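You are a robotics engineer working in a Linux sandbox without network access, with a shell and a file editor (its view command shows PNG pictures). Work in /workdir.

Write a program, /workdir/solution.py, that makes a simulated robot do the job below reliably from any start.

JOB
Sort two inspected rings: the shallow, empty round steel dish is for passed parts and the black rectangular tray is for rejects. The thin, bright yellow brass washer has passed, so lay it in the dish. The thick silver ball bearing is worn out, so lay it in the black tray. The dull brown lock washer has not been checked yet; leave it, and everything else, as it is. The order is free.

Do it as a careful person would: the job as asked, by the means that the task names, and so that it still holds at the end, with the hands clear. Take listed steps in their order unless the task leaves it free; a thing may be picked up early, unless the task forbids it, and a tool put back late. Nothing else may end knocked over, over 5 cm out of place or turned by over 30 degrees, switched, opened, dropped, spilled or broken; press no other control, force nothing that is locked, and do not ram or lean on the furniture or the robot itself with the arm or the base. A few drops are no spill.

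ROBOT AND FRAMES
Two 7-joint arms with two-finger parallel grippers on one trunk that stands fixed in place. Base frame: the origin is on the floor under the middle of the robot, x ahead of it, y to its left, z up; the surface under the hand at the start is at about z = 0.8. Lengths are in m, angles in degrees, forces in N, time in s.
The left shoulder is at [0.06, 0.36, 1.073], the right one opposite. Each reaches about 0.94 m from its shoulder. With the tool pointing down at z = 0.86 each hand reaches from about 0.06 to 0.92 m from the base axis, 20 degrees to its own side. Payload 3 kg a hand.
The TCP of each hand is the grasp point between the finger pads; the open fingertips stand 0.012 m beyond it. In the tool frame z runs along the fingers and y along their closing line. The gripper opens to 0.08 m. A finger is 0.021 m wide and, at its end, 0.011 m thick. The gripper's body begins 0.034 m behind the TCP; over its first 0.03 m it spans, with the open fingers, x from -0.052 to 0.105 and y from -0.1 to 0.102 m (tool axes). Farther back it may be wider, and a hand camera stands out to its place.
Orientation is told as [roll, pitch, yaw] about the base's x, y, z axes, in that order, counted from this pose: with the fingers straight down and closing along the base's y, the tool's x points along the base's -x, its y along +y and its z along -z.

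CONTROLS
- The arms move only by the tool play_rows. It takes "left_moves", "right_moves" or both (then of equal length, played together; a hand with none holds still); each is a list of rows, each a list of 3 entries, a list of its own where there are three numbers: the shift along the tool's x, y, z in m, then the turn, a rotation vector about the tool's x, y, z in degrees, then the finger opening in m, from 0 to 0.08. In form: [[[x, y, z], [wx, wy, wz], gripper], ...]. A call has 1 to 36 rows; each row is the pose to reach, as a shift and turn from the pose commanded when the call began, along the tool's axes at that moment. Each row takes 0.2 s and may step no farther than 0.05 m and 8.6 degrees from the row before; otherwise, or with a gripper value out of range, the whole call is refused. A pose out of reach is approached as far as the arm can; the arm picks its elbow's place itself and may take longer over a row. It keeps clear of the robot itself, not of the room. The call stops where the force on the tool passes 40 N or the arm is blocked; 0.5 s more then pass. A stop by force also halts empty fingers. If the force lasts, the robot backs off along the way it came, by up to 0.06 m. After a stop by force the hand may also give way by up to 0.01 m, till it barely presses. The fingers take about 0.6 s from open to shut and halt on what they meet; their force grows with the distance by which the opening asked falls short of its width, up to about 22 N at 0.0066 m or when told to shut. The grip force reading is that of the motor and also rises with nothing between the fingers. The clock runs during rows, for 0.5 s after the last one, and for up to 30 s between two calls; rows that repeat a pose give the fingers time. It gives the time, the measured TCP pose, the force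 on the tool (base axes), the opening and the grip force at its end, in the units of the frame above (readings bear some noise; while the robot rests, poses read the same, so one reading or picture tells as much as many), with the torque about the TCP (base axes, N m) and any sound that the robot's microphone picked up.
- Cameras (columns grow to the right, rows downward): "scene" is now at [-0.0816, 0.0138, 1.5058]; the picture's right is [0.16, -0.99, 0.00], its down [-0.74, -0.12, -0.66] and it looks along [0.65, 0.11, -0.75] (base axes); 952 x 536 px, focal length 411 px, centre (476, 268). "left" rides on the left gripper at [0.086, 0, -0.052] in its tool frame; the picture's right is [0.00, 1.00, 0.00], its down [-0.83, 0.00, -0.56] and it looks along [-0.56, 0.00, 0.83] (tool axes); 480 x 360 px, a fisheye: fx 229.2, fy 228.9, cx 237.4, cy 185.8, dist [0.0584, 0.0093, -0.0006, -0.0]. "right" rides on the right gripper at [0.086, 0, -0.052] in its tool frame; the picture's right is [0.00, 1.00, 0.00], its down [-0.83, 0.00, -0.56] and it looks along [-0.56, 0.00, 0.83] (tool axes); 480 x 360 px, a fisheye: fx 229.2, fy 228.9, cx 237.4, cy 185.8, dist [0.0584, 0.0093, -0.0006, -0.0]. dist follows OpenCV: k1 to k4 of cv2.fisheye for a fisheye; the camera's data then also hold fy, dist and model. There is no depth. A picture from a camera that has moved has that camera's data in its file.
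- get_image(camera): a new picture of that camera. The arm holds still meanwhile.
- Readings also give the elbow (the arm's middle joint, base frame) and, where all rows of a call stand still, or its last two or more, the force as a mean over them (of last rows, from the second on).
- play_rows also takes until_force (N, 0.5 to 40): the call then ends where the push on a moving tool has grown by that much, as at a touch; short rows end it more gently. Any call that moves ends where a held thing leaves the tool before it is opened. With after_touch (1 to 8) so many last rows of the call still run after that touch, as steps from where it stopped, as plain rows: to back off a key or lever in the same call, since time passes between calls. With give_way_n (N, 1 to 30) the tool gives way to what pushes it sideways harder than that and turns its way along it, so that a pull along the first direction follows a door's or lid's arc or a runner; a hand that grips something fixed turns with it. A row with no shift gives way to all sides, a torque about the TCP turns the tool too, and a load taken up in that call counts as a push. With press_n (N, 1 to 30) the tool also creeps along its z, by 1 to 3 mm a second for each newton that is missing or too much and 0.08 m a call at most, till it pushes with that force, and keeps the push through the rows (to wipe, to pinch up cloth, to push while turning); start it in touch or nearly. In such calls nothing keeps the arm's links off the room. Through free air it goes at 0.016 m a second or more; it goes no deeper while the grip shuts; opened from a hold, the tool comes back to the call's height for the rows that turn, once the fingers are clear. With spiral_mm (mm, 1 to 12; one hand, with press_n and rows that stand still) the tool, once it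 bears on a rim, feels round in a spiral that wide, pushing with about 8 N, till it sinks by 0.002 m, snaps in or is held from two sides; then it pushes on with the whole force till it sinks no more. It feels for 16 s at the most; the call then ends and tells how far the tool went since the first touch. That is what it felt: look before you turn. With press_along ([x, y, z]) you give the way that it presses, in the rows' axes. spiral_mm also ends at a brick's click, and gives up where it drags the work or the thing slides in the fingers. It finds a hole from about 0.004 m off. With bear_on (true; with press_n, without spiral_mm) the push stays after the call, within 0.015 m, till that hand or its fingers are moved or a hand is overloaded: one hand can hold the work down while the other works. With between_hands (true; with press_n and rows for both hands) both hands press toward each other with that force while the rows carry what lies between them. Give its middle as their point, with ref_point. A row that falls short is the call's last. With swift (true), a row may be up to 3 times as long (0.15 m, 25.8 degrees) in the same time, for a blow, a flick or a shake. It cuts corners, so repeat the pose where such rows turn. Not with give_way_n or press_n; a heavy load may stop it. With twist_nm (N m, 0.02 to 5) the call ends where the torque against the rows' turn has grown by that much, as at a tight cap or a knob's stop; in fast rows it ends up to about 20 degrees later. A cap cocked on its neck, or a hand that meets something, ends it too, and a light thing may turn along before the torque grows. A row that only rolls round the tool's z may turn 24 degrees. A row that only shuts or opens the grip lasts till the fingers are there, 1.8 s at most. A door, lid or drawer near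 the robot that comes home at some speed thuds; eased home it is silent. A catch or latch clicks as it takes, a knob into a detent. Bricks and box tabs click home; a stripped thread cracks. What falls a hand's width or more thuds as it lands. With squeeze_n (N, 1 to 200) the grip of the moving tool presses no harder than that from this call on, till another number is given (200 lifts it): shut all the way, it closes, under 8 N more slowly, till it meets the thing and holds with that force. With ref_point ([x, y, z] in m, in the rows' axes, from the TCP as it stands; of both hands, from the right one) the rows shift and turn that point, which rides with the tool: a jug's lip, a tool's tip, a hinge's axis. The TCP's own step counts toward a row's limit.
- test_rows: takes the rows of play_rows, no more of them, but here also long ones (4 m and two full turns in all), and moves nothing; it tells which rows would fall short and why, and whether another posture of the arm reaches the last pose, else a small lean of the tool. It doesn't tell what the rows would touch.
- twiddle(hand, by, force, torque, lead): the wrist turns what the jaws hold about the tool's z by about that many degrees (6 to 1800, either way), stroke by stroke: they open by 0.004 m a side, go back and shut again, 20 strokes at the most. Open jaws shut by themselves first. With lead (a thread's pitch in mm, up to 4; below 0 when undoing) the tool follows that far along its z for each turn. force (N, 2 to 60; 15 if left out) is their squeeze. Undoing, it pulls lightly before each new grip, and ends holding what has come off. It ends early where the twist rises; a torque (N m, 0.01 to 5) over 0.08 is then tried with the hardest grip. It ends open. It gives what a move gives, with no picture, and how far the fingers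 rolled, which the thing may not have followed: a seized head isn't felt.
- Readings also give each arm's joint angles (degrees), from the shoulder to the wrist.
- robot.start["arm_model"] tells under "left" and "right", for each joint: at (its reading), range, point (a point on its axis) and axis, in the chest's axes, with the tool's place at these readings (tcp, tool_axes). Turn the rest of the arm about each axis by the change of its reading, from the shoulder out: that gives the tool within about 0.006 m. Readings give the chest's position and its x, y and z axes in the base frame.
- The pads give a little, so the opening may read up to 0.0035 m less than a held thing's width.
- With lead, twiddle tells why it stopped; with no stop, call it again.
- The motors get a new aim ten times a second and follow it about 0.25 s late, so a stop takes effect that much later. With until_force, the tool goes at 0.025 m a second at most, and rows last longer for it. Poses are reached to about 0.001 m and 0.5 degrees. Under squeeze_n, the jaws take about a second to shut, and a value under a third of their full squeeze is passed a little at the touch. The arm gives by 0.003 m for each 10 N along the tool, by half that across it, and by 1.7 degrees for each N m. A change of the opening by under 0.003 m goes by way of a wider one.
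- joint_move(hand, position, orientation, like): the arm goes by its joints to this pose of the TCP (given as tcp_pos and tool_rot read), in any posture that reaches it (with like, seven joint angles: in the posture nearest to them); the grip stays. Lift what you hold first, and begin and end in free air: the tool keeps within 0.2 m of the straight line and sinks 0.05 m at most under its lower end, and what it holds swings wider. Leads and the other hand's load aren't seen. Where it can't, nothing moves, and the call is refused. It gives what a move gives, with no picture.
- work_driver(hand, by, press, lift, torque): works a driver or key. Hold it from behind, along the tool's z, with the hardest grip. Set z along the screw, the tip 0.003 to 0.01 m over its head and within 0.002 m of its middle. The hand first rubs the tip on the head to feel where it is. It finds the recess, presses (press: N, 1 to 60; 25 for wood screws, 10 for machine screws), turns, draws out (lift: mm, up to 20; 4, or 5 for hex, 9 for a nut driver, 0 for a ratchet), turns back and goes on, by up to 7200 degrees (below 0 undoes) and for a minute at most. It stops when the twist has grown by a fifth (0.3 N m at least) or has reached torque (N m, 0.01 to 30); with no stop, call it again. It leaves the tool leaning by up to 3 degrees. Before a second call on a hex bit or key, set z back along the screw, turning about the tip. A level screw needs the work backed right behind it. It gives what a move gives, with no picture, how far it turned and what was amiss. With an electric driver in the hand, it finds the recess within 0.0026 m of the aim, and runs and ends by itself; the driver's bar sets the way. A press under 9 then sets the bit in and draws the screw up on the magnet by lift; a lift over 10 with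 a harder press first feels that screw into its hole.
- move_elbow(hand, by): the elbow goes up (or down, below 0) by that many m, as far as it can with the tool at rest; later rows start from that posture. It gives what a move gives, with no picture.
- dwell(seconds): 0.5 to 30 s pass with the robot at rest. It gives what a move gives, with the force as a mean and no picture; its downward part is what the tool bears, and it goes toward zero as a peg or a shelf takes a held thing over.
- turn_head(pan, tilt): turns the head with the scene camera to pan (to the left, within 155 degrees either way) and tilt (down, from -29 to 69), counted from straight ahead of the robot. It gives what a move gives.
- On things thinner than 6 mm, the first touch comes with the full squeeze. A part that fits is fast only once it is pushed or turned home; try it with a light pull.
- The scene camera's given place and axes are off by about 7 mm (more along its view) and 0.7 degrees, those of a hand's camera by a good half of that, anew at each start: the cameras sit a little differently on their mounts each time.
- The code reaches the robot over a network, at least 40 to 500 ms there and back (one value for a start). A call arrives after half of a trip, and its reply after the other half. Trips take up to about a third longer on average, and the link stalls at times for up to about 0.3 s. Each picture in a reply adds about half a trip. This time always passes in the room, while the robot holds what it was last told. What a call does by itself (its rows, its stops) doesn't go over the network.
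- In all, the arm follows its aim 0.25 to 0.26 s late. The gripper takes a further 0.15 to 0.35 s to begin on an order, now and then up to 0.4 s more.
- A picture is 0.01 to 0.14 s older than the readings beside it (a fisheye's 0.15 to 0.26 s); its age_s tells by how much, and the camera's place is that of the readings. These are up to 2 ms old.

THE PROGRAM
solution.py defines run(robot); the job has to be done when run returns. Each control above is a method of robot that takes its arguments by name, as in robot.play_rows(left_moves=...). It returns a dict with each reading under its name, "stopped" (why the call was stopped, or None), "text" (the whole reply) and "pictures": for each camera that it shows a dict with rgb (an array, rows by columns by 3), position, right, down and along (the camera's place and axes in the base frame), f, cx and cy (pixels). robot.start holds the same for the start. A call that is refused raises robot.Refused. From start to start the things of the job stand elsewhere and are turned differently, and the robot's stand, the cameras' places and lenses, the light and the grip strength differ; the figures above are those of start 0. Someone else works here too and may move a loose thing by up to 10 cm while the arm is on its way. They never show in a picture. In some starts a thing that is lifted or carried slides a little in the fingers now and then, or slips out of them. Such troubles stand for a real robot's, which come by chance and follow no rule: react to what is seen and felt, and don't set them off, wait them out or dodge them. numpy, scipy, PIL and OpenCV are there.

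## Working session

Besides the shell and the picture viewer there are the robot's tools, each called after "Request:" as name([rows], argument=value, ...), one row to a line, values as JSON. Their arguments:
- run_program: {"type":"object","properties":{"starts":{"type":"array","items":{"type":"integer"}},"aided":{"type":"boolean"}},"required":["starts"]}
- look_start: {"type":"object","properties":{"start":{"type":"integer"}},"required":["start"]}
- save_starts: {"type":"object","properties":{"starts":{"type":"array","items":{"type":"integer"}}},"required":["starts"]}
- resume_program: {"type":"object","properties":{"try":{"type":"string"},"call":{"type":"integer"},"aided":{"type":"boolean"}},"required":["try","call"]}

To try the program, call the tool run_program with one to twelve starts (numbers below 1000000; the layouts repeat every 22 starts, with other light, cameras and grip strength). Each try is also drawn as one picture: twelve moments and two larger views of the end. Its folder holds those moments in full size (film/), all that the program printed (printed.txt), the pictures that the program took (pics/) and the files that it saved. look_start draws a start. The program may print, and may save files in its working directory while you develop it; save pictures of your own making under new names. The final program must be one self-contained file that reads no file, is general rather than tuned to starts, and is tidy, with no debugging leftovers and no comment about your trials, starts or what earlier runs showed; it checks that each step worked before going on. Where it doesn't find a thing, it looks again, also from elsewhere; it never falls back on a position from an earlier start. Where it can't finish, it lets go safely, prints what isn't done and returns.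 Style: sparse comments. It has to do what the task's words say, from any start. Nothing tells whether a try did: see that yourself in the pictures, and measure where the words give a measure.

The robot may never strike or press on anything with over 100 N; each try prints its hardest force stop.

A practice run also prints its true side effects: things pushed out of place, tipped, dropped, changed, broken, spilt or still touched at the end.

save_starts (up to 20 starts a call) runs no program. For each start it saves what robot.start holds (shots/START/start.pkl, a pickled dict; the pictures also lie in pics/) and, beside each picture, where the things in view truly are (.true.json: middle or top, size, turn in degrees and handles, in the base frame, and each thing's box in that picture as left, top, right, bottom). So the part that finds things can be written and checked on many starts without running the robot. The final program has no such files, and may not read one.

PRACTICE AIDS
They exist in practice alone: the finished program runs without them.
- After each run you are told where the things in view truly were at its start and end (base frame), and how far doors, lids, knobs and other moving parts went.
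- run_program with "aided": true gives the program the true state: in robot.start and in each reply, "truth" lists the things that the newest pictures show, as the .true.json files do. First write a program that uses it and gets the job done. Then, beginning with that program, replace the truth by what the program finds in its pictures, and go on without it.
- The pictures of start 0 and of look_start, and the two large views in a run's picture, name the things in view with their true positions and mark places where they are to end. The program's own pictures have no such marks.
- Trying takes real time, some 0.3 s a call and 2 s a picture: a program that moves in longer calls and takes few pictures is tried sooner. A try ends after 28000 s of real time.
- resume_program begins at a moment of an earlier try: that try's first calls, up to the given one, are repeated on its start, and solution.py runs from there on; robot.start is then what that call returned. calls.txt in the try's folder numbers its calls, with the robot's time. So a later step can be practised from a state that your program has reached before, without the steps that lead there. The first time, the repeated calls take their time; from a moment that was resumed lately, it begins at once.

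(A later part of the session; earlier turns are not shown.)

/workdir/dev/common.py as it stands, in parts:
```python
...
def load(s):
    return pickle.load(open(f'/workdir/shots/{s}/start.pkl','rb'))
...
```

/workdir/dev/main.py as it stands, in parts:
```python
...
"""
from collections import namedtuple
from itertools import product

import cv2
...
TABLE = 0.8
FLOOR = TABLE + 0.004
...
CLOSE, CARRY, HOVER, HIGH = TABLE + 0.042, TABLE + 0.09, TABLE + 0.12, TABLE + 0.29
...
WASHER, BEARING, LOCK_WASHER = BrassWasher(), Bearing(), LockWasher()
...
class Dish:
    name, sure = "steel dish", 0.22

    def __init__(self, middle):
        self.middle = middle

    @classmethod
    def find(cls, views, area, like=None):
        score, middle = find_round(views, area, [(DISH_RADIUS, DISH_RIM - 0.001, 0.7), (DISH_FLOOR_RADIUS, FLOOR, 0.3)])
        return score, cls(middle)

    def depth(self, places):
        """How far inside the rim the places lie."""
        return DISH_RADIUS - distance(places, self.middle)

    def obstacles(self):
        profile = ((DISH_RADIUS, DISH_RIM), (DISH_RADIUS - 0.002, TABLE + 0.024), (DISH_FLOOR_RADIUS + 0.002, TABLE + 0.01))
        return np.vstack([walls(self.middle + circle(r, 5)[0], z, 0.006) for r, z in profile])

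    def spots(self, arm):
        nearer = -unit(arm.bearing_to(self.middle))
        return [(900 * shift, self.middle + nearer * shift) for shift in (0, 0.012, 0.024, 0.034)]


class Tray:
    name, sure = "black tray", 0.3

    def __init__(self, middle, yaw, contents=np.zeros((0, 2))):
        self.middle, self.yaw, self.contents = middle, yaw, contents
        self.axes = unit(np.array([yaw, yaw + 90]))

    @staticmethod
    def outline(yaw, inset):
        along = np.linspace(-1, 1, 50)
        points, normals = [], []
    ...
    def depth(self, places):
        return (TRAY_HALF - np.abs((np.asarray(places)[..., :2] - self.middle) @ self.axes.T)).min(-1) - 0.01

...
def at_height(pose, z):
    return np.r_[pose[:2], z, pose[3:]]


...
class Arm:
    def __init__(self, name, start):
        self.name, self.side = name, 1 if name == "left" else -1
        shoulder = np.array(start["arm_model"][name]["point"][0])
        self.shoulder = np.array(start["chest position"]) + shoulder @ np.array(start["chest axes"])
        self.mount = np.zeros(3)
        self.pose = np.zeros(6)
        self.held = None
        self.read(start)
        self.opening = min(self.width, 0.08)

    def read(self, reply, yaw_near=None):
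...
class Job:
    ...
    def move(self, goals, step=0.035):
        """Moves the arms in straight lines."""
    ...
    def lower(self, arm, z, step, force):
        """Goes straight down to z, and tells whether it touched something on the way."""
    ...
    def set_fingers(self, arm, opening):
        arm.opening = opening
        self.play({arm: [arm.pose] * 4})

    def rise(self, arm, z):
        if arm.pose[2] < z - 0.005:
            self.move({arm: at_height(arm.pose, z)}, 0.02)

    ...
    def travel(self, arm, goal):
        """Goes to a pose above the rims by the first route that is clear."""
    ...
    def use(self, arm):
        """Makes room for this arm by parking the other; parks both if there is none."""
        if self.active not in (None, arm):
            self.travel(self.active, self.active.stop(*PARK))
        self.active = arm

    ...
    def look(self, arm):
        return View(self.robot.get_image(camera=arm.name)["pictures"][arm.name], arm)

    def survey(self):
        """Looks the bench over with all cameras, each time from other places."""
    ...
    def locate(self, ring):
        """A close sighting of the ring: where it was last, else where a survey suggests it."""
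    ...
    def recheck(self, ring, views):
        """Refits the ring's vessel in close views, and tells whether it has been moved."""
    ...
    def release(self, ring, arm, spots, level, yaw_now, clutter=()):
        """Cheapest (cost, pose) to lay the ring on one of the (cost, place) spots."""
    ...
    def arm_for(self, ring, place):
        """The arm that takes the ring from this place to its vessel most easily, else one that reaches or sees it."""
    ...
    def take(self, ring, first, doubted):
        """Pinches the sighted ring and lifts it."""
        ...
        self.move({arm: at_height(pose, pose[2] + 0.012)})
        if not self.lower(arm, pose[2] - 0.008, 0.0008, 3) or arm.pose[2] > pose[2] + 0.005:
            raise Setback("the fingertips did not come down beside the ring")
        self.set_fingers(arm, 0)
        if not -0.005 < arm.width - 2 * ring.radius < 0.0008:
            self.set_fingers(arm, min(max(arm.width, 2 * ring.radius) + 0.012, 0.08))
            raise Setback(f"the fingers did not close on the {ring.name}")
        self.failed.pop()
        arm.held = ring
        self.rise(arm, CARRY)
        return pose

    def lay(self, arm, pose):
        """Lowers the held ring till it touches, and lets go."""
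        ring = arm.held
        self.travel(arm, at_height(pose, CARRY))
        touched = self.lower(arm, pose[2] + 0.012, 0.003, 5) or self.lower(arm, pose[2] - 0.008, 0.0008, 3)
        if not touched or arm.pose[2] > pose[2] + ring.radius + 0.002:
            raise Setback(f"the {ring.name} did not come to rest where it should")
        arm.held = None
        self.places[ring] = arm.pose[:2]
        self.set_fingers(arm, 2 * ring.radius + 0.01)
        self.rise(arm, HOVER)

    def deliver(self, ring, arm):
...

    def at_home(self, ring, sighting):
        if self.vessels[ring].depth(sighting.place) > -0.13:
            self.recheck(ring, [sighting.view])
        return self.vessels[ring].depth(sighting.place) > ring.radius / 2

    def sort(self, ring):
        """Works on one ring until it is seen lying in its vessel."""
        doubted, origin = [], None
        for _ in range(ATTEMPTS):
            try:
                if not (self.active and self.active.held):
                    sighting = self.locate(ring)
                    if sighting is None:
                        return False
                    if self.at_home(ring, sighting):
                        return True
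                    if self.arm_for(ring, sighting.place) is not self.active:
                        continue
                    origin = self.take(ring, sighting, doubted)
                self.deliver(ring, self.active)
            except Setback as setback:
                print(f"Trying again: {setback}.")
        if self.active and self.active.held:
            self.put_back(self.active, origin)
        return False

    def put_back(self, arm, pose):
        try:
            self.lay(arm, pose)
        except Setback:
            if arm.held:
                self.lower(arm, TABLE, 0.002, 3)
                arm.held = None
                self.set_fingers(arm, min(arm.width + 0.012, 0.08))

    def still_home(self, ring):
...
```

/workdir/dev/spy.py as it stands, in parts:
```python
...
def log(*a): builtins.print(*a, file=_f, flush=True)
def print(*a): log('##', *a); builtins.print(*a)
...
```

```bash
cd /workdir; cp dev/main.py dev/main_v1.py; python3 - <<'E'
p='dev/main.py'; s=open(p).read()
def rep(a,b):
    global s
    assert s.count(a)==1,(s.count(a),a)
    s=s.replace(a,b)
rep('''    name, sure = "steel dish", 0.22
''','''    name, sure, well_inside = "steel dish", 0.22, 0.027
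''')
rep('''    name, sure = "black tray", 0.3
''','''    name, sure, well_inside = "black tray", 0.3, 0.008
''')
rep('''        self.held = None
        self.read(start)''','''        self.held = self.taken_at = None
        self.read(start)''')
rep('''        arm.held = ring
        self.rise(arm, CARRY)
        return pose
''','''        arm.held, arm.taken_at = ring, pose
        self.rise(arm, CARRY)
''')
rep('''        arm.held = None
        self.places[ring] = arm.pose[:2]
        self.set_fingers(arm, 2 * ring.radius + 0.01)
        self.rise(arm, HOVER)
''','''        self.let_go(arm)

    def let_go(self, arm):
        # Fingertips that press on a light vessel would drag it along as they open.
        self.move({arm: at_height(arm.pose, arm.pose[2] + 0.0015)})
        ring, arm.held = arm.held, None
        self.places[ring] = arm.pose[:2]
        self.set_fingers(arm, 2 * ring.radius + 0.01)
        self.rise(arm, HOVER)
''')
rep('''    def at_home(self, ring, sighting):
        if self.vessels[ring].depth(sighting.place) > -0.13:
            self.recheck(ring, [sighting.view])
        return self.vessels[ring].depth(sighting.place) > ring.radius / 2
''','''    def depth_in_vessel(self, ring, sighting):
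        if self.vessels[ring].depth(sighting.place) > -0.13:
            self.recheck(ring, [sighting.view])
        return self.vessels[ring].depth(sighting.place)
''')
rep('''        doubted, origin = [], None
''','''        doubted, at_wall = [], 0
''')
rep('''                    if self.at_home(ring, sighting):
                        return True
''','''                    depth = self.depth_in_vessel(ring, sighting)
                    at_wall += depth > ring.radius / 2
                    if depth > self.vessels[ring].well_inside or at_wall > 2 and depth > ring.radius / 2:
                        return True
''')
rep('''                    origin = self.take(ring, sighting, doubted)
''','''                    self.take(ring, sighting, doubted)
''')
rep('''            self.put_back(self.active, origin)
        return False

    def put_back(self, arm, pose):
        try:
            self.lay(arm, pose)
        except Setback:
            if arm.held:
                self.lower(arm, TABLE, 0.002, 3)
                arm.held = None
                self.set_fingers(arm, min(arm.width + 0.012, 0.08))
''','''            self.put_back(self.active)
        return False

    def put_back(self, arm):
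        """Lays the held ring where it was taken, or else on whatever is under the hand."""
        with suppress(Setback):
            self.lay(arm, arm.taken_at)
        if arm.held:
            with suppress(Setback):
                self.lower(arm, TABLE, 0.002, 3)
        if arm.held:
            self.let_go(arm)
''')
rep('''from collections import namedtuple
''','''from collections import namedtuple
from contextlib import suppress
''')
open(p,'w').write(s)
E
cat > dev/stress.py <<'E'


# ======================= dev only: first put the rings in awkward places
CASES = %s
def _drop(job, ring, spot_fn):
    for _ in range(8):
        try:
            s = job.locate(ring)
            if job.arm_for(ring, s.place) is not job.active: continue
            job.take(ring, s, [])
            arm = job.active
            spot, lvl = spot_fn(job)
            pose = job.release(ring, arm, [(0, spot)], lvl, arm.pose[3])[1]
            if pose is None:
                for dz in (0.012, 0.025, 0.04, 0.05):
                    pose = job.release(ring, arm, [(0, spot)], lvl + dz, arm.pose[3])[1]
                    if pose is not None: break
                if pose is None:
                    log('@@ cannot reach', spot); job.put_back(arm); return
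                job.travel(arm, at_height(pose, CARRY)); job.lower(arm, pose[2], 0.003, 4); job.let_go(arm)
            else:
                job.lay(arm, pose)
            log('@@ placed', ring.name, spot); job.look(arm)
            return
        except Setback as e:
            log('@@ setback', e)
def _t(name):
    t = SPY.known[name]; return np.array(t.get('centre', t.get('top'))[:2])
def _spots(job):
    dish, tray = job.vessels[WASHER], job.vessels[BEARING]
    ax = tray.axes * np.where(tray.axes.sum(1) < 0, -1, 1)[:, None]
    return dict(
        in_tray=lambda j: (tray.middle + np.array([-0.05, -0.01]) @ ax, FLOOR),
        in_tray_wall=lambda j: (tray.middle + np.array([-0.06, -0.095]) @ ax, FLOOR),
        in_dish=lambda j: (dish.middle + [-0.012, 0.01], FLOOR),
        in_dish_wall=lambda j: (dish.middle + [-0.038, 0.038], FLOOR),
        by_tray=lambda j: (tray.middle + np.array([-0.1, -0.143]) @ ax, TABLE),
        by_tray2=lambda j: (tray.middle + np.array([-0.12, -0.155]) @ ax, TABLE),
        by_dish=lambda j: (dish.middle + [-0.086, 0.0], TABLE),
        by_dish2=lambda j: (dish.middle + [-0.07, -0.07], TABLE),
        by_lock=lambda j: (_t('lock washer') + [-0.017, -0.017], TABLE),
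        by_lock2=lambda j: (_t('lock washer') + [-0.03, 0.0], TABLE),
        by_washer=lambda j: (_t('brass washer') + [-0.02, -0.02], TABLE),
        scrap=lambda j: (_t('cardboard scrap'), TABLE + 0.004),
        far_right=lambda j: (np.array([0.45, -0.42]), TABLE),
        far_left=lambda j: (np.array([0.36, 0.33]), TABLE),
    )
_work = Job.work
def work(self, left):
    key = min(CASES, key=lambda k: np.hypot(*(np.array(k) - SPY.start['right_tcp_pos'][:2]))) if isinstance(CASES, dict) else None
    pre = Job(self.robot); pre.survey()
    for ring, name in zip((WASHER, BEARING), CASES[key]):
        if name: _drop(pre, ring, _spots(pre)[name])
    pre.use(None)
    log('@@ ---------------- real job', CASES[key]); builtins.print('case', CASES[key])
    for a, b in zip(self.arms, pre.arms): a.pose, a.width = b.pose, b.width
    _work(self, left)
Job.work = work
E
python3 - <<'E'
import pickle,sys
sys.path.insert(0,'/workdir/dev')
import numpy as np, json,glob
for s in range(22):
    d=pickle.load(open(f'/workdir/shots/{s}/start.pkl','rb'))
    T={}
    for f in glob.glob(f'/workdir/shots/{s}/**/*.true.json',recursive=True):
        j=json.load(open(f)); 
        for t in (j if isinstance(j,list) else j.get('things',[])):
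            T[t['name']]=t.get('centre',t.get('top'))
    print(s,d['right_tcp_pos'][:2],{k[:8]:T[k][:2] for k in T if k in('brass washer','worn ball bearing','soak dish','drain tray','lock washer')})
E
```

```text
0 [0.5158, -0.2455] {'brass wa': [0.251, -0.158], 'soak dis': [0.537, -0.14], 'worn bal': [0.728, 0.052], 'drain tr': [0.59, 0.267]}
1 [0.6093, -0.2402] {'brass wa': [0.552, -0.056], 'soak dis': [0.831, -0.107], 'worn bal': [0.465, -0.085], 'drain tr': [0.74, 0.267]}
2 [0.5198, -0.246] {'brass wa': [0.703, -0.044], 'soak dis': [0.832, -0.086], 'worn bal': [0.622, -0.058], 'drain tr': [0.69, 0.217]}
3 [0.4823, -0.2543] {'brass wa': [0.751, -0.041], 'soak dis': [0.884, -0.085], 'worn bal': [0.582, -0.168], 'drain tr': [0.74, 0.267], 'lock was': [0.75, 0.05]}
4 [0.5422, -0.3776] {'brass wa': [0.503, -0.138], 'soak dis': [0.668, -0.205], 'worn bal': [0.516, -0.064], 'drain tr': [0.74, 0.217], 'lock was': [0.75, 0.0]}
5 [0.5783, -0.3864] {'brass wa': [0.592, -0.335], 'soak dis': [0.777, -0.171], 'worn bal': [0.615, -0.227], 'drain tr': [0.618, 0.131]}
6 [0.5322, -0.2893] {'brass wa': [0.382, -0.142], 'soak dis': [0.788, -0.101], 'worn bal': [0.483, -0.096], 'drain tr': [0.69, 0.267], 'lock was': [0.7, 0.05]}
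7 [0.5183, -0.255] {'brass wa': [0.38, -0.025], 'soak dis': [0.761, -0.15], 'worn bal': [0.734, 0.005], 'drain tr': [0.64, 0.217], 'lock was': [0.65, 0.0]}
8 [0.5025, -0.31] {'brass wa': [0.674, -0.194], 'soak dis': [0.837, -0.119], 'worn bal': [0.52, -0.176], 'drain tr': [0.655, 0.212], 'lock was': [0.7, 0.0]}
9 [0.4816, -0.2335] {'brass wa': [0.435, -0.089], 'soak dis': [0.864, -0.118], 'worn bal': [0.646, -0.102], 'drain tr': [0.74, 0.217], 'lock was': [0.75, 0.0]}
10 [0.4712, -0.2891] {'brass wa': [0.454, -0.078], 'soak dis': [0.765, -0.183], 'worn bal': [0.591, -0.063], 'drain tr': [0.74, 0.167]}
11 [0.4262, -0.3132] {'brass wa': [0.545, -0.341], 'soak dis': [0.851, -0.205], 'worn bal': [0.452, -0.076], 'drain tr': [0.653, 0.198], 'lock was': [0.75, -0.05]}
12 [0.5884, -0.2473] {'brass wa': [0.648, 0.002], 'soak dis': [0.682, -0.179], 'worn bal': [0.463, 0.03], 'drain tr': [0.74, 0.267], 'lock was': [0.75, 0.05]}
13 [0.5653, -0.3424] {'brass wa': [0.606, -0.114], 'soak dis': [0.787, -0.169], 'worn bal': [0.546, -0.071], 'drain tr': [0.696, 0.199], 'lock was': [0.75, 0.0]}
14 [0.5257, -0.3529] {'brass wa': [0.55, -0.248], 'soak dis': [0.7, -0.161], 'worn bal': [0.404, 0.007], 'drain tr': [0.74, 0.167], 'lock was': [0.75, -0.05]}
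15 [0.4469, -0.2703] {'brass wa': [0.673, -0.062], 'soak dis': [0.852, -0.143], 'worn bal': [0.557, -0.071], 'drain tr': [0.74, 0.217], 'lock was': [0.75, 0.0]}
16 [0.6026, -0.2418] {'brass wa': [0.455, -0.056], 'soak dis': [0.856, -0.126], 'worn bal': [0.501, -0.06], 'drain tr': [0.74, 0.217], 'lock was': [0.75, 0.0]}
17 [0.4679, -0.2576] {'brass wa': [0.491, -0.253], 'soak dis': [0.757, -0.118], 'worn bal': [0.58, -0.17], 'drain tr': [0.619, 0.252], 'lock was': [0.7, 0.05]}
18 [0.5918, -0.2697] {'brass wa': [0.519, -0.141], 'soak dis': [0.813, -0.079], 'worn bal': [0.456, -0.034], 'drain tr': [0.592, 0.305], 'lock was': [0.65, 0.1]}
19 [0.5702, -0.2469] {'brass wa': [0.442, -0.16], 'soak dis': [0.613, -0.276], 'worn bal': [0.41, 0.134], 'drain tr': [0.69, 0.167], 'lock was': [0.7, -0.05]}
20 [0.6139, -0.3086] {'brass wa': [0.5, -0.28], 'soak dis': [0.81, -0.106], 'worn bal': [0.415, -0.041], 'drain tr': [0.582, 0.201], 'lock was': [0.65, 0.0]}
21 [0.6619, -0.1289] {'brass wa': [0.542, -0.117], 'soak dis': [0.63, 0.013], 'worn bal': [0.47, 0.083], 'drain tr': [0.546, 0.327], 'lock was': [0.6, 0.15]}
```

```bash
cd /workdir; cat > dev/mkstress.py <<'E'
import pickle,sys
cases=eval(sys.argv[1])
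C={tuple(pickle.load(open(f'/workdir/shots/{l}/start.pkl','rb'))['right_tcp_pos'][:2]):v for l,v in cases.items()}
open('/workdir/solution.py','w').write(open('/workdir/dev/main.py').read()+open('/workdir/dev/spy.py').read()+open('/workdir/dev/stress.py').read().replace('%s',repr(C),1))
E
python3 dev/mkstress.py "{4:('in_tray','in_dish'),12:('in_dish_wall','by_tray2'),14:('by_tray','by_dish2'),7:('by_lock','by_washer'),6:('scrap','far_right'),13:('in_tray_wall','in_dish_wall'),10:('by_dish','scrap'),1:('far_left','in_dish')}"; python3 -m py_compile solution.py; head -3 runs/008_start62/out.txt; python3 -c "
import pickle
for s in (0,22,1,23): print(pickle.load(open(f'/workdir/shots/{s}/start.pkl','rb'))['right_tcp_pos'])"
```

```text
  1 t1.9 left 6  [0.5725, 0.2857, 1.1203] [0.0, 0.0, 0.0] w 0.08 
  1 t1.9 right 6  [0.5619, -0.2214, 1.1162] [0.0, 0.0, 0.0] w 0.0799 
  2 t4.4 left 9  [0.601, 0.1699, 1.0906] [0.0, 0.0, 0.0] w 0.08 
[0.5158, -0.2455, 1.0355]
[0.5206, -0.2738, 1.0862]
[0.6093, -0.2402, 1.0822]
[0.5439, -0.2775, 1.1097]
```

```bash
cd /workdir; cat > dev/mkstress.py <<'E'
import json,glob,sys
cases=eval(sys.argv[1])
def key(s):
    T={}
    for f in glob.glob(f'/workdir/shots/{s}/**/*.true.json',recursive=True):
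        j=json.load(open(f))
        for t in (j if isinstance(j,list) else j.get('things',[])): T[t['name']]=t.get('centre',t.get('top'))
    return tuple(T['soak dish'][:2]+T['drain tray'][:2])
C={key(l):v for l,v in cases.items()}
open('/workdir/solution.py','w').write(open('/workdir/dev/main.py').read()+open('/workdir/dev/spy.py').read()+open('/workdir/dev/stress.py').read().replace('%s',repr(C),1))
E
python3 - <<'E'
p='/workdir/dev/stress.py'; s=open(p).read()
a=s.index("    key = min(CASES"); b=s.index("    for ring, name in zip")
s=s[:a]+"    pre = Job(self.robot); pre.survey()\n    key = min(CASES, key=lambda k: np.linalg.norm(np.array(k) - np.r_[pre.vessels[WASHER].middle, pre.vessels[BEARING].middle]))\n"+s[b:]
open(p,'w').write(s)
E
python3 dev/mkstress.py "{4:('in_tray','in_dish'),12:('in_dish_wall','by_tray2'),14:('by_tray','by_dish2'),7:('by_lock','by_washer'),6:('scrap','far_right'),13:('in_tray_wall','in_dish_wall'),10:('by_dish','scrap'),1:('far_left','in_dish')}"; python3 -m py_compile solution.py; grep -n "^CASES" solution.py
```

```text
1074:CASES = {(0.668, -0.205, 0.74, 0.217): ('in_tray', 'in_dish'), (0.682, -0.179, 0.74, 0.267): ('in_dish_wall', 'by_tray2'), (0.7, -0.161, 0.74, 0.167): ('by_tray', 'by_dish2'), (0.761, -0.15, 0.64, 0.217): ('by_lock', 'by_washer'), (0.788, -0.101, 0.69, 0.267): ('scrap', 'far_right'), (0.787, -0.169, 0.696, 0.199): ('in_tray_wall', 'in_dish_wall'), (0.765, -0.183, 0.74, 0.167): ('by_dish', 'scrap'), (0.831, -0.107, 0.74, 0.267): ('far_left', 'in_dish')}
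```

Request:
run_program(starts=[92,100,102,95,94,101,98,89], aided=true)

```text
start 92: the program ran to its end; ended at 908 s after 356 calls; force stops 0; side effects: none; picture: runs/009_start92/film.png
truly, at the start (base frame, m): brass washer middle [0.503, -0.138, 0.801], turned -54.0 degrees; soak dish top [0.668, -0.205, 0.804], turned 44.0 degrees; worn ball bearing middle [0.516, -0.064, 0.804], turned 171.0 degrees; drain tray top [0.74, 0.217, 0.804], turned -90.0 degrees; long flange bolt middle [0.628, 0.166, 0.808], turned 6.0 degrees; long flange bolt middle [0.709, 0.156, 0.808], turned -9.0 degrees; drain tray middle [0.74, 0.217, 0.825], turned -90.0 degrees; clean steel dish middle [0.668, -0.205, 0.818], turned 44.0 degrees; front sprocket middle [0.785, 0.174, 0.807], turned -88.0 degrees; long flange bolt middle [0.691, 0.286, 0.808], turned -66.0 degrees; long flange bolt middle [0.793, 0.228, 0.808], turned 41.0 degrees; cardboard scrap middle [0.718, -0.385, 0.802]; lock washer middle [0.75, 0.0, 0.801], turned -90.0 degrees; worn ball bearing inner race middle [0.516, -0.064, 0.804], turned to 0.0 degrees (shut 0.0, open 360.0); rusty nut middle [0.869, 0.168, 0.81], turned -88.0 degrees; foil seal middle [0.822, 0.41, 0.801]
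truly, at the end (base frame, m): brass washer middle [0.64, 0.236, 0.809], turned -123.0 degrees; soak dish top [0.668, -0.203, 0.804], turned 44.0 degrees; worn ball bearing middle [0.661, 0.225, 0.808], turned -42.0 degrees; drain tray top [0.739, 0.216, 0.804], turned -90.0 degrees; shop rag middle [0.508, 0.558, 0.801]; bronze bush middle [0.54, 0.8, 0.837], slid to 0.0 (shut 0.0, open 0.012); sprocket hub middle [0.54, 0.8, 0.82], turned -90.0 degrees
truly, parts that move: worn ball bearing inner race turns from 0 (shut) to 360 (open) degrees: 0 at the start, -0.7 to 0 on the way, -0.7 at the end; left carton flap turns from 0 (shut) to 190 (open) degrees: -0 at the start, -0 to -0 on the way, -0 at the end; bronze bush slides from 0 (shut) to 12 (open) mm: 0 at the start, 0 to 0 on the way, 0 at the end; right carton flap turns from 0 (shut) to 190 (open) degrees: -0 at the start, -0 to -0 on the way, -0 at the end; degreaser bottle trigger turns from 0 (shut) to 20 (open) degrees: -0 at the start, -0 to -0 on the way, -0 at the end; press lever turns from 0 (shut) to 150 (open) degrees: -0 at the start, -0 to -0 on the way, -0 at the end
case ('in_tray', 'in_dish')
Trying again: the fingers did not close on the brass washer.
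Trying again: the fingertips did not come down beside the ring.
Trying again: the fingertips did not come down beside the ring.
Trying again: the fingertips did not come down beside the ring.
Trying again: the fingertips did not come down beside the ring.
Trying again: the fingertips did not come down beside the ring.
Trying again: the arm fell short of a pose.
Trying again: the arm fell short of a pose.
Trying again: the arm fell short of a pose.
Trying again: the arm fell short of a pose.
Trying again: the arm fell short of a pose.
Trying again: the arm fell short of a pose.
Trying again: the arm fell short of a pose.
Trying again: the arm fell short of a pose.
Not done: the brass washer is not in the steel dish.

start 100: the program ran to its end; ended at 570 s after 189 calls; force stops 0; side effects: none; picture: runs/009_start100/film.png
truly, at the start (base frame, m): brass washer middle [0.648, 0.002, 0.801], turned -16.0 degrees; soak dish top [0.682, -0.179, 0.804], turned 114.0 degrees; worn ball bearing middle [0.463, 0.03, 0.804], turned -155.0 degrees; drain tray top [0.74, 0.267, 0.804], turned -90.0 degrees; long flange bolt middle [0.628, 0.216, 0.808], turned 6.0 degrees; worn ball bearing inner race middle [0.463, 0.03, 0.804], turned to 0.0 degrees (shut 0.0, open 360.0); long flange bolt middle [0.709, 0.206, 0.808], turned -9.0 degrees; clean steel dish middle [0.682, -0.179, 0.818], turned 114.0 degrees; long flange bolt middle [0.691, 0.336, 0.808], turned -66.0 degrees; drain tray middle [0.74, 0.267, 0.825], turned -90.0 degrees; front sprocket middle [0.785, 0.224, 0.807], turned -88.0 degrees; lock washer middle [0.75, 0.05, 0.801], turned -90.0 degrees; long flange bolt middle [0.793, 0.278, 0.808], turned 41.0 degrees; cardboard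 scrap middle [0.718, -0.335, 0.802]; rusty nut middle [0.869, 0.218, 0.81], turned -88.0 degrees
truly, at the end (base frame, m): soak dish top [0.671, -0.169, 0.804], turned 112.0 degrees; worn ball bearing middle [0.694, 0.258, 0.808], turned 175.0 degrees; drain tray top [0.74, 0.267, 0.804], turned -90.0 degrees; shop rag middle [0.508, 0.608, 0.801]; bronze bush middle [0.54, 0.85, 0.837], slid to 0.0 (shut 0.0, open 0.012); sprocket hub middle [0.54, 0.85, 0.82], turned -90.0 degrees
truly, parts that move: worn ball bearing inner race turns from 0 (shut) to 360 (open) degrees: 0 at the start, 0 to 0 on the way, 0 at the end; left carton flap turns from 0 (shut) to 190 (open) degrees: -0 at the start, -0 to -0 on the way, -0 at the end; bronze bush slides from 0 (shut) to 12 (open) mm: 0 at the start, 0 to 0 on the way, 0 at the end; right carton flap turns from 0 (shut) to 190 (open) degrees: -0 at the start, -0 to -0 on the way, -0 at the end
case ('in_dish_wall', 'by_tray2')
Trying again: the brass washer is no longer seen under the hand.
Trying again: the fingers did not close on the brass washer.
Done: the brass washer lies in the steel dish and the ball bearing in the black tray.

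start 102: the program ran to its end; ended at 325 s after 129 calls; force stops 0; side effects: none; picture: runs/009_start102/film.png
truly, at the start (base frame, m): brass washer middle [0.55, -0.248, 0.801], turned 42.0 degrees; soak dish top [0.7, -0.161, 0.804], turned -176.0 degrees; worn ball bearing middle [0.404, 0.007, 0.804], turned 92.0 degrees; drain tray top [0.74, 0.167, 0.804], turned -90.0 degrees; long flange bolt middle [0.628, 0.116, 0.808], turned 6.0 degrees; long flange bolt middle [0.709, 0.106, 0.808], turned -9.0 degrees; long flange bolt middle [0.691, 0.236, 0.808], turned -66.0 degrees; drain tray middle [0.74, 0.167, 0.825], turned -90.0 degrees; worn ball bearing inner race middle [0.404, 0.007, 0.804], turned to 0.0 degrees (shut 0.0, open 360.0); front sprocket middle [0.785, 0.124, 0.807], turned -88.0 degrees; long flange bolt middle [0.793, 0.178, 0.808], turned 41.0 degrees; lock washer middle [0.75, -0.05, 0.801], turned -90.0 degrees; clean steel dish middle [0.7, -0.161, 0.818], turned -176.0 degrees; rusty nut middle [0.869, 0.118, 0.81], turned -88.0 degrees; foil seal middle [0.822, 0.359, 0.801]
truly, at the end (base frame, m): brass washer middle [0.698, -0.16, 0.805], turned 138.0 degrees; soak dish top [0.7, -0.162, 0.804], turned -176.0 degrees; worn ball bearing middle [0.649, 0.18, 0.808], turned 16.0 degrees; drain tray top [0.74, 0.167, 0.804], turned -90.0 degrees; shop rag middle [0.508, 0.508, 0.801]; bronze bush middle [0.54, 0.75, 0.837], slid to 0.0 (shut 0.0, open 0.012); sprocket hub middle [0.54, 0.75, 0.82], turned -90.0 degrees
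truly, parts that move: worn ball bearing inner race turns from 0 (shut) to 360 (open) degrees: 0 at the start, 0 to 0 on the way, -0 at the end; bronze bush slides from 0 (shut) to 12 (open) mm: 0 at the start, 0 to 0 on the way, 0 at the end; left carton flap turns from 0 (shut) to 190 (open) degrees: -0 at the start, -0 to -0 on the way, -0 at the end
case ('by_tray', 'by_dish2')
Done: the brass washer lies in the steel dish and the ball bearing in the black tray.

start 95: the program ran to its end; ended at 418 s after 153 calls; force stops 0; side effects: none; picture: runs/009_start95/film.png
truly, at the start (base frame, m): brass washer middle [0.38, -0.025, 0.801], turned 21.0 degrees; soak dish top [0.761, -0.15, 0.804], turned 139.0 degrees; worn ball bearing middle [0.734, 0.005, 0.804], turned 114.0 degrees; drain tray top [0.64, 0.217, 0.804], turned -90.0 degrees; drain tray middle [0.64, 0.217, 0.825], turned -90.0 degrees; long flange bolt middle [0.609, 0.156, 0.808], turned -9.0 degrees; long flange bolt middle [0.591, 0.286, 0.808], turned -66.0 degrees; long flange bolt middle [0.693, 0.228, 0.808], turned 41.0 degrees; front sprocket middle [0.685, 0.174, 0.807], turned -88.0 degrees; long flange bolt middle [0.528, 0.166, 0.808], turned 6.0 degrees; cardboard scrap middle [0.618, -0.385, 0.802]; rusty nut middle [0.769, 0.168, 0.81], turned -88.0 degrees; left carton flap middle [0.858, -0.387, 1.017], turned to -0.0 degrees (shut 0.0, open 190.0); clean steel dish middle [0.761, -0.15, 0.818], turned 139.0 degrees; lock washer middle [0.65, 0.0, 0.801], turned -90.0 degrees; foil seal middle [0.722, 0.41, 0.801]
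truly, at the end (base frame, m): brass washer middle [0.765, -0.149, 0.805], turned 47.0 degrees; soak dish top [0.761, -0.15, 0.804], turned 139.0 degrees; worn ball bearing middle [0.612, 0.205, 0.808], turned 27.0 degrees; drain tray top [0.64, 0.218, 0.804], turned -90.0 degrees; shop rag middle [0.408, 0.558, 0.801]; bronze bush middle [0.44, 0.8, 0.837], slid to 0.0 (shut 0.0, open 0.012); sprocket hub middle [0.44, 0.8, 0.82], turned -90.0 degrees
truly, parts that move: left carton flap turns from 0 (shut) to 190 (open) degrees: -0 at the start, -0 to -0 on the way, -0 at the end; worn ball bearing inner race turns from 0 (shut) to 360 (open) degrees: 0 at the start, 0 to 0 on the way, 0 at the end; bronze bush slides from 0 (shut) to 12 (open) mm: 0 at the start, 0 to 0 on the way, 0 at the end; right carton flap turns from 0 (shut) to 190 (open) degrees: -0 at the start, -0 to -0 on the way, -0 at the end
case ('by_lock', 'by_washer')
Done: the brass washer lies in the steel dish and the ball bearing in the black tray.

start 94: the program ran to its end; ended at 516 s after 209 calls; force stops 0; side effects: none; picture: runs/009_start94/film.png
truly, at the start (base frame, m): brass washer middle [0.382, -0.142, 0.801], turned -125.0 degrees; soak dish top [0.788, -0.101, 0.804], turned -24.0 degrees; worn ball bearing middle [0.483, -0.096, 0.804], turned 137.0 degrees; drain tray top [0.69, 0.267, 0.804], turned -90.0 degrees; long flange bolt middle [0.578, 0.216, 0.808], turned 6.0 degrees; long flange bolt middle [0.659, 0.206, 0.808], turned -9.0 degrees; drain tray middle [0.69, 0.267, 0.825], turned -90.0 degrees; cardboard scrap middle [0.668, -0.335, 0.802]; lock washer middle [0.7, 0.05, 0.801], turned -90.0 degrees; front sprocket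 middle [0.735, 0.224, 0.807], turned -88.0 degrees; worn ball bearing inner race middle [0.483, -0.096, 0.804], turned to 0.0 degrees (shut 0.0, open 360.0); long flange bolt middle [0.641, 0.336, 0.808], turned -66.0 degrees; long flange bolt middle [0.743, 0.278, 0.808], turned 41.0 degrees; rusty nut middle [0.819, 0.218, 0.81], turned -88.0 degrees; left carton flap middle [0.908, -0.337, 1.017], turned to -0.0 degrees (shut 0.0, open 190.0); clean steel dish middle [0.788, -0.101, 0.818], turned -24.0 degrees
truly, at the end (base frame, m): brass washer middle [0.786, -0.098, 0.805], turned -98.0 degrees; soak dish top [0.788, -0.101, 0.804], turned -24.0 degrees; worn ball bearing middle [0.645, 0.263, 0.808], turned 23.0 degrees; drain tray top [0.69, 0.267, 0.804], turned -90.0 degrees; shop rag middle [0.458, 0.608, 0.801]; bronze bush middle [0.49, 0.85, 0.837], slid to 0.0 (shut 0.0, open 0.012); sprocket hub middle [0.49, 0.85, 0.82], turned -90.0 degrees
truly, parts that move: worn ball bearing inner race turns from 0 (shut) to 360 (open) degrees: 0 at the start, 0 to 0 on the way, 0 at the end; left carton flap turns from 0 (shut) to 190 (open) degrees: -0 at the start, -0 to -0 on the way, -0 at the end; right carton flap turns from 0 (shut) to 190 (open) degrees: -0 at the start, -0 to -0 on the way, -0 at the end; bronze bush slides from 0 (shut) to 12 (open) mm: 0 at the start, 0 to 0 on the way, 0 at the end
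case ('scrap', 'far_right')
Trying again: the brass washer is no longer seen under the hand.
Trying again: the brass washer slipped out of the fingers.
Trying again: the brass washer slipped out of the fingers.
Trying again: the ball bearing slipped out of the fingers.
Trying again: the ball bearing slipped out of the fingers.
Done: the brass washer lies in the steel dish and the ball bearing in the black tray.

start 101: the program ran to its end; ended at 379 s after 141 calls; force stops 0; side effects: none; picture: runs/009_start101/film.png
truly, at the start (base frame, m): brass washer middle [0.606, -0.114, 0.801], turned 101.0 degrees; soak dish top [0.787, -0.169, 0.804], turned 140.0 degrees; worn ball bearing middle [0.546, -0.071, 0.804], turned 150.0 degrees; drain tray top [0.696, 0.199, 0.804], turned -88.0 degrees; drain tray middle [0.696, 0.199, 0.825], turned -88.0 degrees; long flange bolt middle [0.586, 0.144, 0.808], turned 7.0 degrees; long flange bolt middle [0.646, 0.266, 0.808], turned -64.0 degrees; long flange bolt middle [0.667, 0.136, 0.808], turned -8.0 degrees; front sprocket middle [0.743, 0.157, 0.807], turned -86.0 degrees; long flange bolt middle [0.749, 0.211, 0.808], turned 42.0 degrees; rusty nut middle [0.827, 0.153, 0.81], turned -86.0 degrees; cardboard scrap middle [0.718, -0.385, 0.802]; lock washer middle [0.75, 0.0, 0.801], turned -90.0 degrees; worn ball bearing inner race middle [0.546, -0.071, 0.804], turned to 0.0 degrees (shut 0.0, open 360.0); foil seal middle [0.822, 0.409, 0.801]; clean steel dish middle [0.787, -0.169, 0.818], turned 140.0 degrees
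truly, at the end (base frame, m): brass washer middle [0.783, -0.165, 0.805], turned 43.0 degrees; soak dish top [0.785, -0.166, 0.804], turned 140.0 degrees; worn ball bearing middle [0.669, 0.189, 0.808], turned -137.0 degrees; drain tray top [0.696, 0.199, 0.804], turned -88.0 degrees; shop rag middle [0.508, 0.558, 0.801]; bronze bush middle [0.54, 0.8, 0.837], slid to 0.0 (shut 0.0, open 0.012); sprocket hub middle [0.54, 0.8, 0.82], turned -90.0 degrees
truly, parts that move: worn ball bearing inner race turns from 0 (shut) to 360 (open) degrees: 0 at the start, 0 to 0 on the way, -0 at the end; left carton flap turns from 0 (shut) to 190 (open) degrees: -0 at the start, -0 to -0 on the way, -0 at the end; bronze bush slides from 0 (shut) to 12 (open) mm: 0 at the start, 0 to 0 on the way, 0 at the end
case ('in_tray_wall', 'in_dish_wall')
Trying again: the brass washer is no longer seen under the hand.
Trying again: the ball bearing is no longer seen under the hand.
Done: the brass washer lies in the steel dish and the ball bearing in the black tray.

start 98: the program ran to its end; ended at 386 s after 149 calls; force stops 0; side effects: none; picture: runs/009_start98/film.png
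truly, at the start (base frame, m): brass washer middle [0.454, -0.078, 0.801], turned 30.0 degrees; soak dish top [0.765, -0.183, 0.804], turned -148.0 degrees; worn ball bearing middle [0.591, -0.063, 0.804], turned 159.0 degrees; drain tray top [0.74, 0.167, 0.804], turned -90.0 degrees; cardboard scrap middle [0.718, -0.435, 0.802]; long flange bolt middle [0.628, 0.116, 0.808], turned 6.0 degrees; long flange bolt middle [0.691, 0.236, 0.808], turned -66.0 degrees; clean steel dish middle [0.765, -0.183, 0.818], turned -148.0 degrees; drain tray middle [0.74, 0.167, 0.825], turned -90.0 degrees; long flange bolt middle [0.709, 0.106, 0.808], turned -9.0 degrees; worn ball bearing inner race middle [0.591, -0.063, 0.804], turned to 0.0 degrees (shut 0.0, open 360.0); left carton flap middle [0.958, -0.437, 1.017], turned to -0.0 degrees (shut 0.0, open 190.0); long flange bolt middle [0.793, 0.178, 0.808], turned 41.0 degrees; front sprocket middle [0.785, 0.124, 0.807], turned -88.0 degrees; right carton flap middle [0.919, -0.587, 1.017], turned to -0.0 degrees (shut 0.0, open 190.0); parts carton middle [0.939, -0.512, 0.907], turned 166.0 degrees
truly, at the end (base frame, m): brass washer middle [0.767, -0.186, 0.805], turned 16.0 degrees; soak dish top [0.765, -0.183, 0.804], turned -148.0 degrees; worn ball bearing middle [0.721, 0.165, 0.808], turned 164.0 degrees; drain tray top [0.74, 0.167, 0.804], turned -90.0 degrees; shop rag middle [0.508, 0.508, 0.801]; bronze bush middle [0.54, 0.75, 0.837], slid to 0.0 (shut 0.0, open 0.012); sprocket hub middle [0.54, 0.75, 0.82], turned -90.0 degrees
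truly, parts that move: worn ball bearing inner race turns from 0 (shut) to 360 (open) degrees: 0 at the start, 0 to 0.4 on the way, 0.4 at the end; left carton flap turns from 0 (shut) to 190 (open) degrees: -0 at the start, -0 to -0 on the way, -0 at the end; right carton flap turns from 0 (shut) to 190 (open) degrees: -0 at the start, -0 to -0 on the way, -0 at the end; bronze bush slides from 0 (shut) to 12 (open) mm: 0 at the start, 0 to 0 on the way, 0 at the end
case ('by_dish', 'scrap')
Trying again: the brass washer slipped out of the fingers.
Done: the brass washer lies in the steel dish and the ball bearing in the black tray.

start 89: the program crashed; ended at 262 s after 92 calls; force stops 1, the hardest at 46 N; side effects: brass washer on the floor; brass washer was dropped, not set down; picture: runs/009_start89/film.png
truly, at the start (base frame, m): brass washer middle [0.552, -0.056, 0.801], turned 25.0 degrees; soak dish top [0.831, -0.107, 0.804], turned 162.0 degrees; worn ball bearing middle [0.465, -0.085, 0.804], turned 163.0 degrees; drain tray top [0.74, 0.267, 0.804], turned -90.0 degrees; long flange bolt middle [0.628, 0.216, 0.808], turned 6.0 degrees; long flange bolt middle [0.691, 0.336, 0.808], turned -66.0 degrees; drain tray middle [0.74, 0.267, 0.825], turned -90.0 degrees; long flange bolt middle [0.709, 0.206, 0.808], turned -9.0 degrees; long flange bolt middle [0.793, 0.278, 0.808], turned 41.0 degrees; front sprocket middle [0.785, 0.224, 0.807], turned -88.0 degrees; cardboard scrap middle [0.718, -0.335, 0.802]; worn ball bearing inner race middle [0.465, -0.085, 0.804], turned to 0.0 degrees (shut 0.0, open 360.0); rusty nut middle [0.869, 0.218, 0.81], turned -88.0 degrees; foil seal middle [0.822, 0.459, 0.801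]; left carton flap middle [0.958, -0.337, 1.017], turned to -0.0 degrees (shut 0.0, open 190.0); lock washer middle [0.75, 0.05, 0.801], turned -90.0 degrees
truly, at the end (base frame, m): soak dish top [0.831, -0.107, 0.804], turned 162.0 degrees; worn ball bearing middle [0.465, -0.085, 0.804], turned 163.0 degrees; drain tray top [0.74, 0.267, 0.804], turned -90.0 degrees; shop rag middle [0.508, 0.608, 0.801]; bronze bush middle [0.54, 0.85, 0.837], slid to 0.0 (shut 0.0, open 0.012); sprocket hub middle [0.54, 0.85, 0.82], turned -90.0 degrees
truly, parts that move: worn ball bearing inner race turns from 0 (shut) to 360 (open) degrees: 0 at the start, 0 to 0 on the way, 0 at the end; left carton flap turns from 0 (shut) to 190 (open) degrees: -0 at the start, -0 to -0 on the way, -0 at the end; bronze bush slides from 0 (shut) to 12 (open) mm: 0 at the start, 0 to 0 on the way, 0 at the end; right carton flap turns from 0 (shut) to 190 (open) degrees: -0 at the start, -0 to -0 on the way, -0 at the end
Traceback (most recent call last):
  File "solution.py", line 1069, in run
    try: _run(SPY)
         ~~~~^^^^^
  File "solution.py", line 1003, in run
    job.work(left)
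    ~~~~~~~~^^^^^^
  File "solution.py", line 1123, in work
    if name: _drop(pre, ring, _spots(pre)[name])
             ~~~~~^^^^^^^^^^^^^^^^^^^^^^^^^^^^^^
  File "solution.py", line 1079, in _drop
    if job.arm_for(ring, s.place) is not job.active: continue
                         ^^^^^^^
AttributeError: 'NoneType' object has no attribute 'place'
```

```bash
cd /workdir; grep -v "> grasp\|> release" runs/009_start89/out.txt | cut -c1-170 | sed -n 12,62p
```

```text
  8 t16.3 right 18  [0.2995, -0.5991, 1.0902] [0.1, 0.0, -30.0] w 0.0799 
  10 pic scene 4
   > survey [array([ 0.828, -0.108]), array([0.737, 0.262])] 7.5s
   > leads [array([ 0.5544, -0.0556]), array([0.5774, 0.5816])] 2.6s
  11 t34.1 right 23  [0.5558, -0.0551, 0.9177] [-0.1, 0.0, 46.6] w 0.0799 
  12 pic right 5
   > sight ('brass washer', array([ 0.5524, -0.0582]), array([ 0.4, -2.2])) 0.3s
  13 t39.3 right 14  [0.5516, -0.0593, 0.9198] [0.1, 0.3, -13.2] w 0.0799 
  14 pic right 6
   > sight ('brass washer', array([ 0.5508, -0.0576]), array([-1.2, -1.6])) 0.3s
   > calibrate (2, 'CALERR', array([ 0.1, -0.6]), array([1.3, 0.9, 0.1])) 0.0s
   > neighbours ([], 29) 0.7s
  15 t44.7 right 14  [0.5525, -0.0553, 0.8909] [-0.1, 0.1, 46.2] w 0.0346 
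  16 t48.3 right 13 uf [0.5516, -0.0575, 0.8417] [-0.1, 0.1, 46.2] w 0.0346 
      TRUE brass washer [0.552, -0.056, 0.801] -> [0.527, -0.15, 0.801] tilt 0
  17 pic right 7
   > sight ('brass washer', None, None) 0.1s
   > sight ('brass washer', array([ 0.5271, -0.1476]), array([0.1, 2.4])) 0.3s
@@ setback the brass washer is no longer seen under the hand
  18 t52.5 right 9  [0.5526, -0.0571, 0.9208] [-0.1, 0.1, 46.2] w 0.08 
  19 t55.1 right 8  [0.5278, -0.1481, 0.9186] [-0.1, -0.3, 39.4] w 0.08 
  20 pic right 8
   > sight ('brass washer', array([ 0.5271, -0.1502]), array([ 0.1, -0.2])) 0.2s
  21 t60.1 right 14  [0.5268, -0.1492, 0.9206] [0.0, 0.1, -20.5] w 0.08 
  22 pic right 9
   > sight ('brass washer', array([ 0.5265, -0.1506]), array([-0.5, -0.6])) 0.2s
   > calibrate (2, 'CALERR', array([-0.5,  0.1]), array([1.9, 0.6, 0.1])) 0.0s
   > neighbours ([array([ 0.4665, -0.0869]), array([ 0.4665, -0.0863])], 186) 0.4s
  23 t65.3 right 14  [0.5256, -0.1496, 0.8893] [0.1, 0.3, 39.2] w 0.0355 
  24 t68.7 right 12 uf [0.5266, -0.1506, 0.8434] [0.1, 0.3, 39.1] w 0.0355 
  25 pic right 10
   > sight ('brass washer', array([ 0.5251, -0.1513]), array([-1.9, -1.3])) 0.0s
   > calibrate (3, 'CALERR', array([-0.4, -0.1]), array([ 1.8,  1.4, -3.8])) 0.0s
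  26 t71.7 right 6  [0.5265, -0.1505, 0.8426] [-0.2, -0.1, 39.1] w 0.0355 
  27 t73.9 right 6 uf [0.5254, -0.1497, 0.8252] [-0.2, -0.1, 39.1] w 0.0355 
  28 t76.1 right 6  [0.5272, -0.1498, 0.8254] [-0.2, -0.1, 39.1] w 0.0355 
  29 t80.6 right 27 uf [0.5266, -0.1506, 0.8122] [-0.2, -0.1, 39.1] w 0.0355 stopped in row 18 (right hand): the force on the tool changed by as much as was asked; the co
  30 t82.8 right 4  [0.5266, -0.1498, 0.8121] [-0.2, -0.1, 39.1] w 0.0172 
  31 t85.6 right 9  [0.5274, -0.1499, 0.8913] [0.0, 0.2, 39.6] w 0.0172 
      TRUE brass washer [0.528, -0.149, 0.801] -> [0.528, -0.149, 0.881] tilt 0
  32 t92.0 right 27  [0.3691, 0.3073, 0.8901] [0.0, -0.2, 79.4] w 0.0172 
      TRUE brass washer [0.528, -0.149, 0.881] -> [0.369, 0.309, 0.879] tilt 0
  33 t94.4 right 7  [0.3608, 0.3294, 0.8903] [0.0, 0.0, 81.2] w 0.0172 
      TRUE brass washer [0.369, 0.309, 0.879] -> [0.361, 0.331, 0.879] tilt 0
  34 t100.1 right 23 uf [0.3607, 0.33, 0.8228] [0.0, 0.0, 81.2] w 0.0172 
      TRUE brass washer [0.361, 0.331, 0.879] -> [0.361, 0.331, 0.812] tilt 0
  35 t105.9 right 24 uf [0.3614, 0.3294, 0.8034] [0.0, 0.0, 81.2] w 0.0172 
      TRUE brass washer [0.361, 0.331, 0.812] -> [0.362, 0.331, 0.792] tilt 0
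@@ setback the brass washer did not come to rest where it should
  36 t107.9 right 10  [0.3362, 0.3313, 0.8139] [2.8, 1.6, 82.9] w 0.0651 stopped in row 5 (right hand): the force on the tool passed its limit at 46 N (the readings are
      TRUE brass washer [0.362, 0.331, 0.792] -> [0.361, 0.331, 0.051] tilt 0
```

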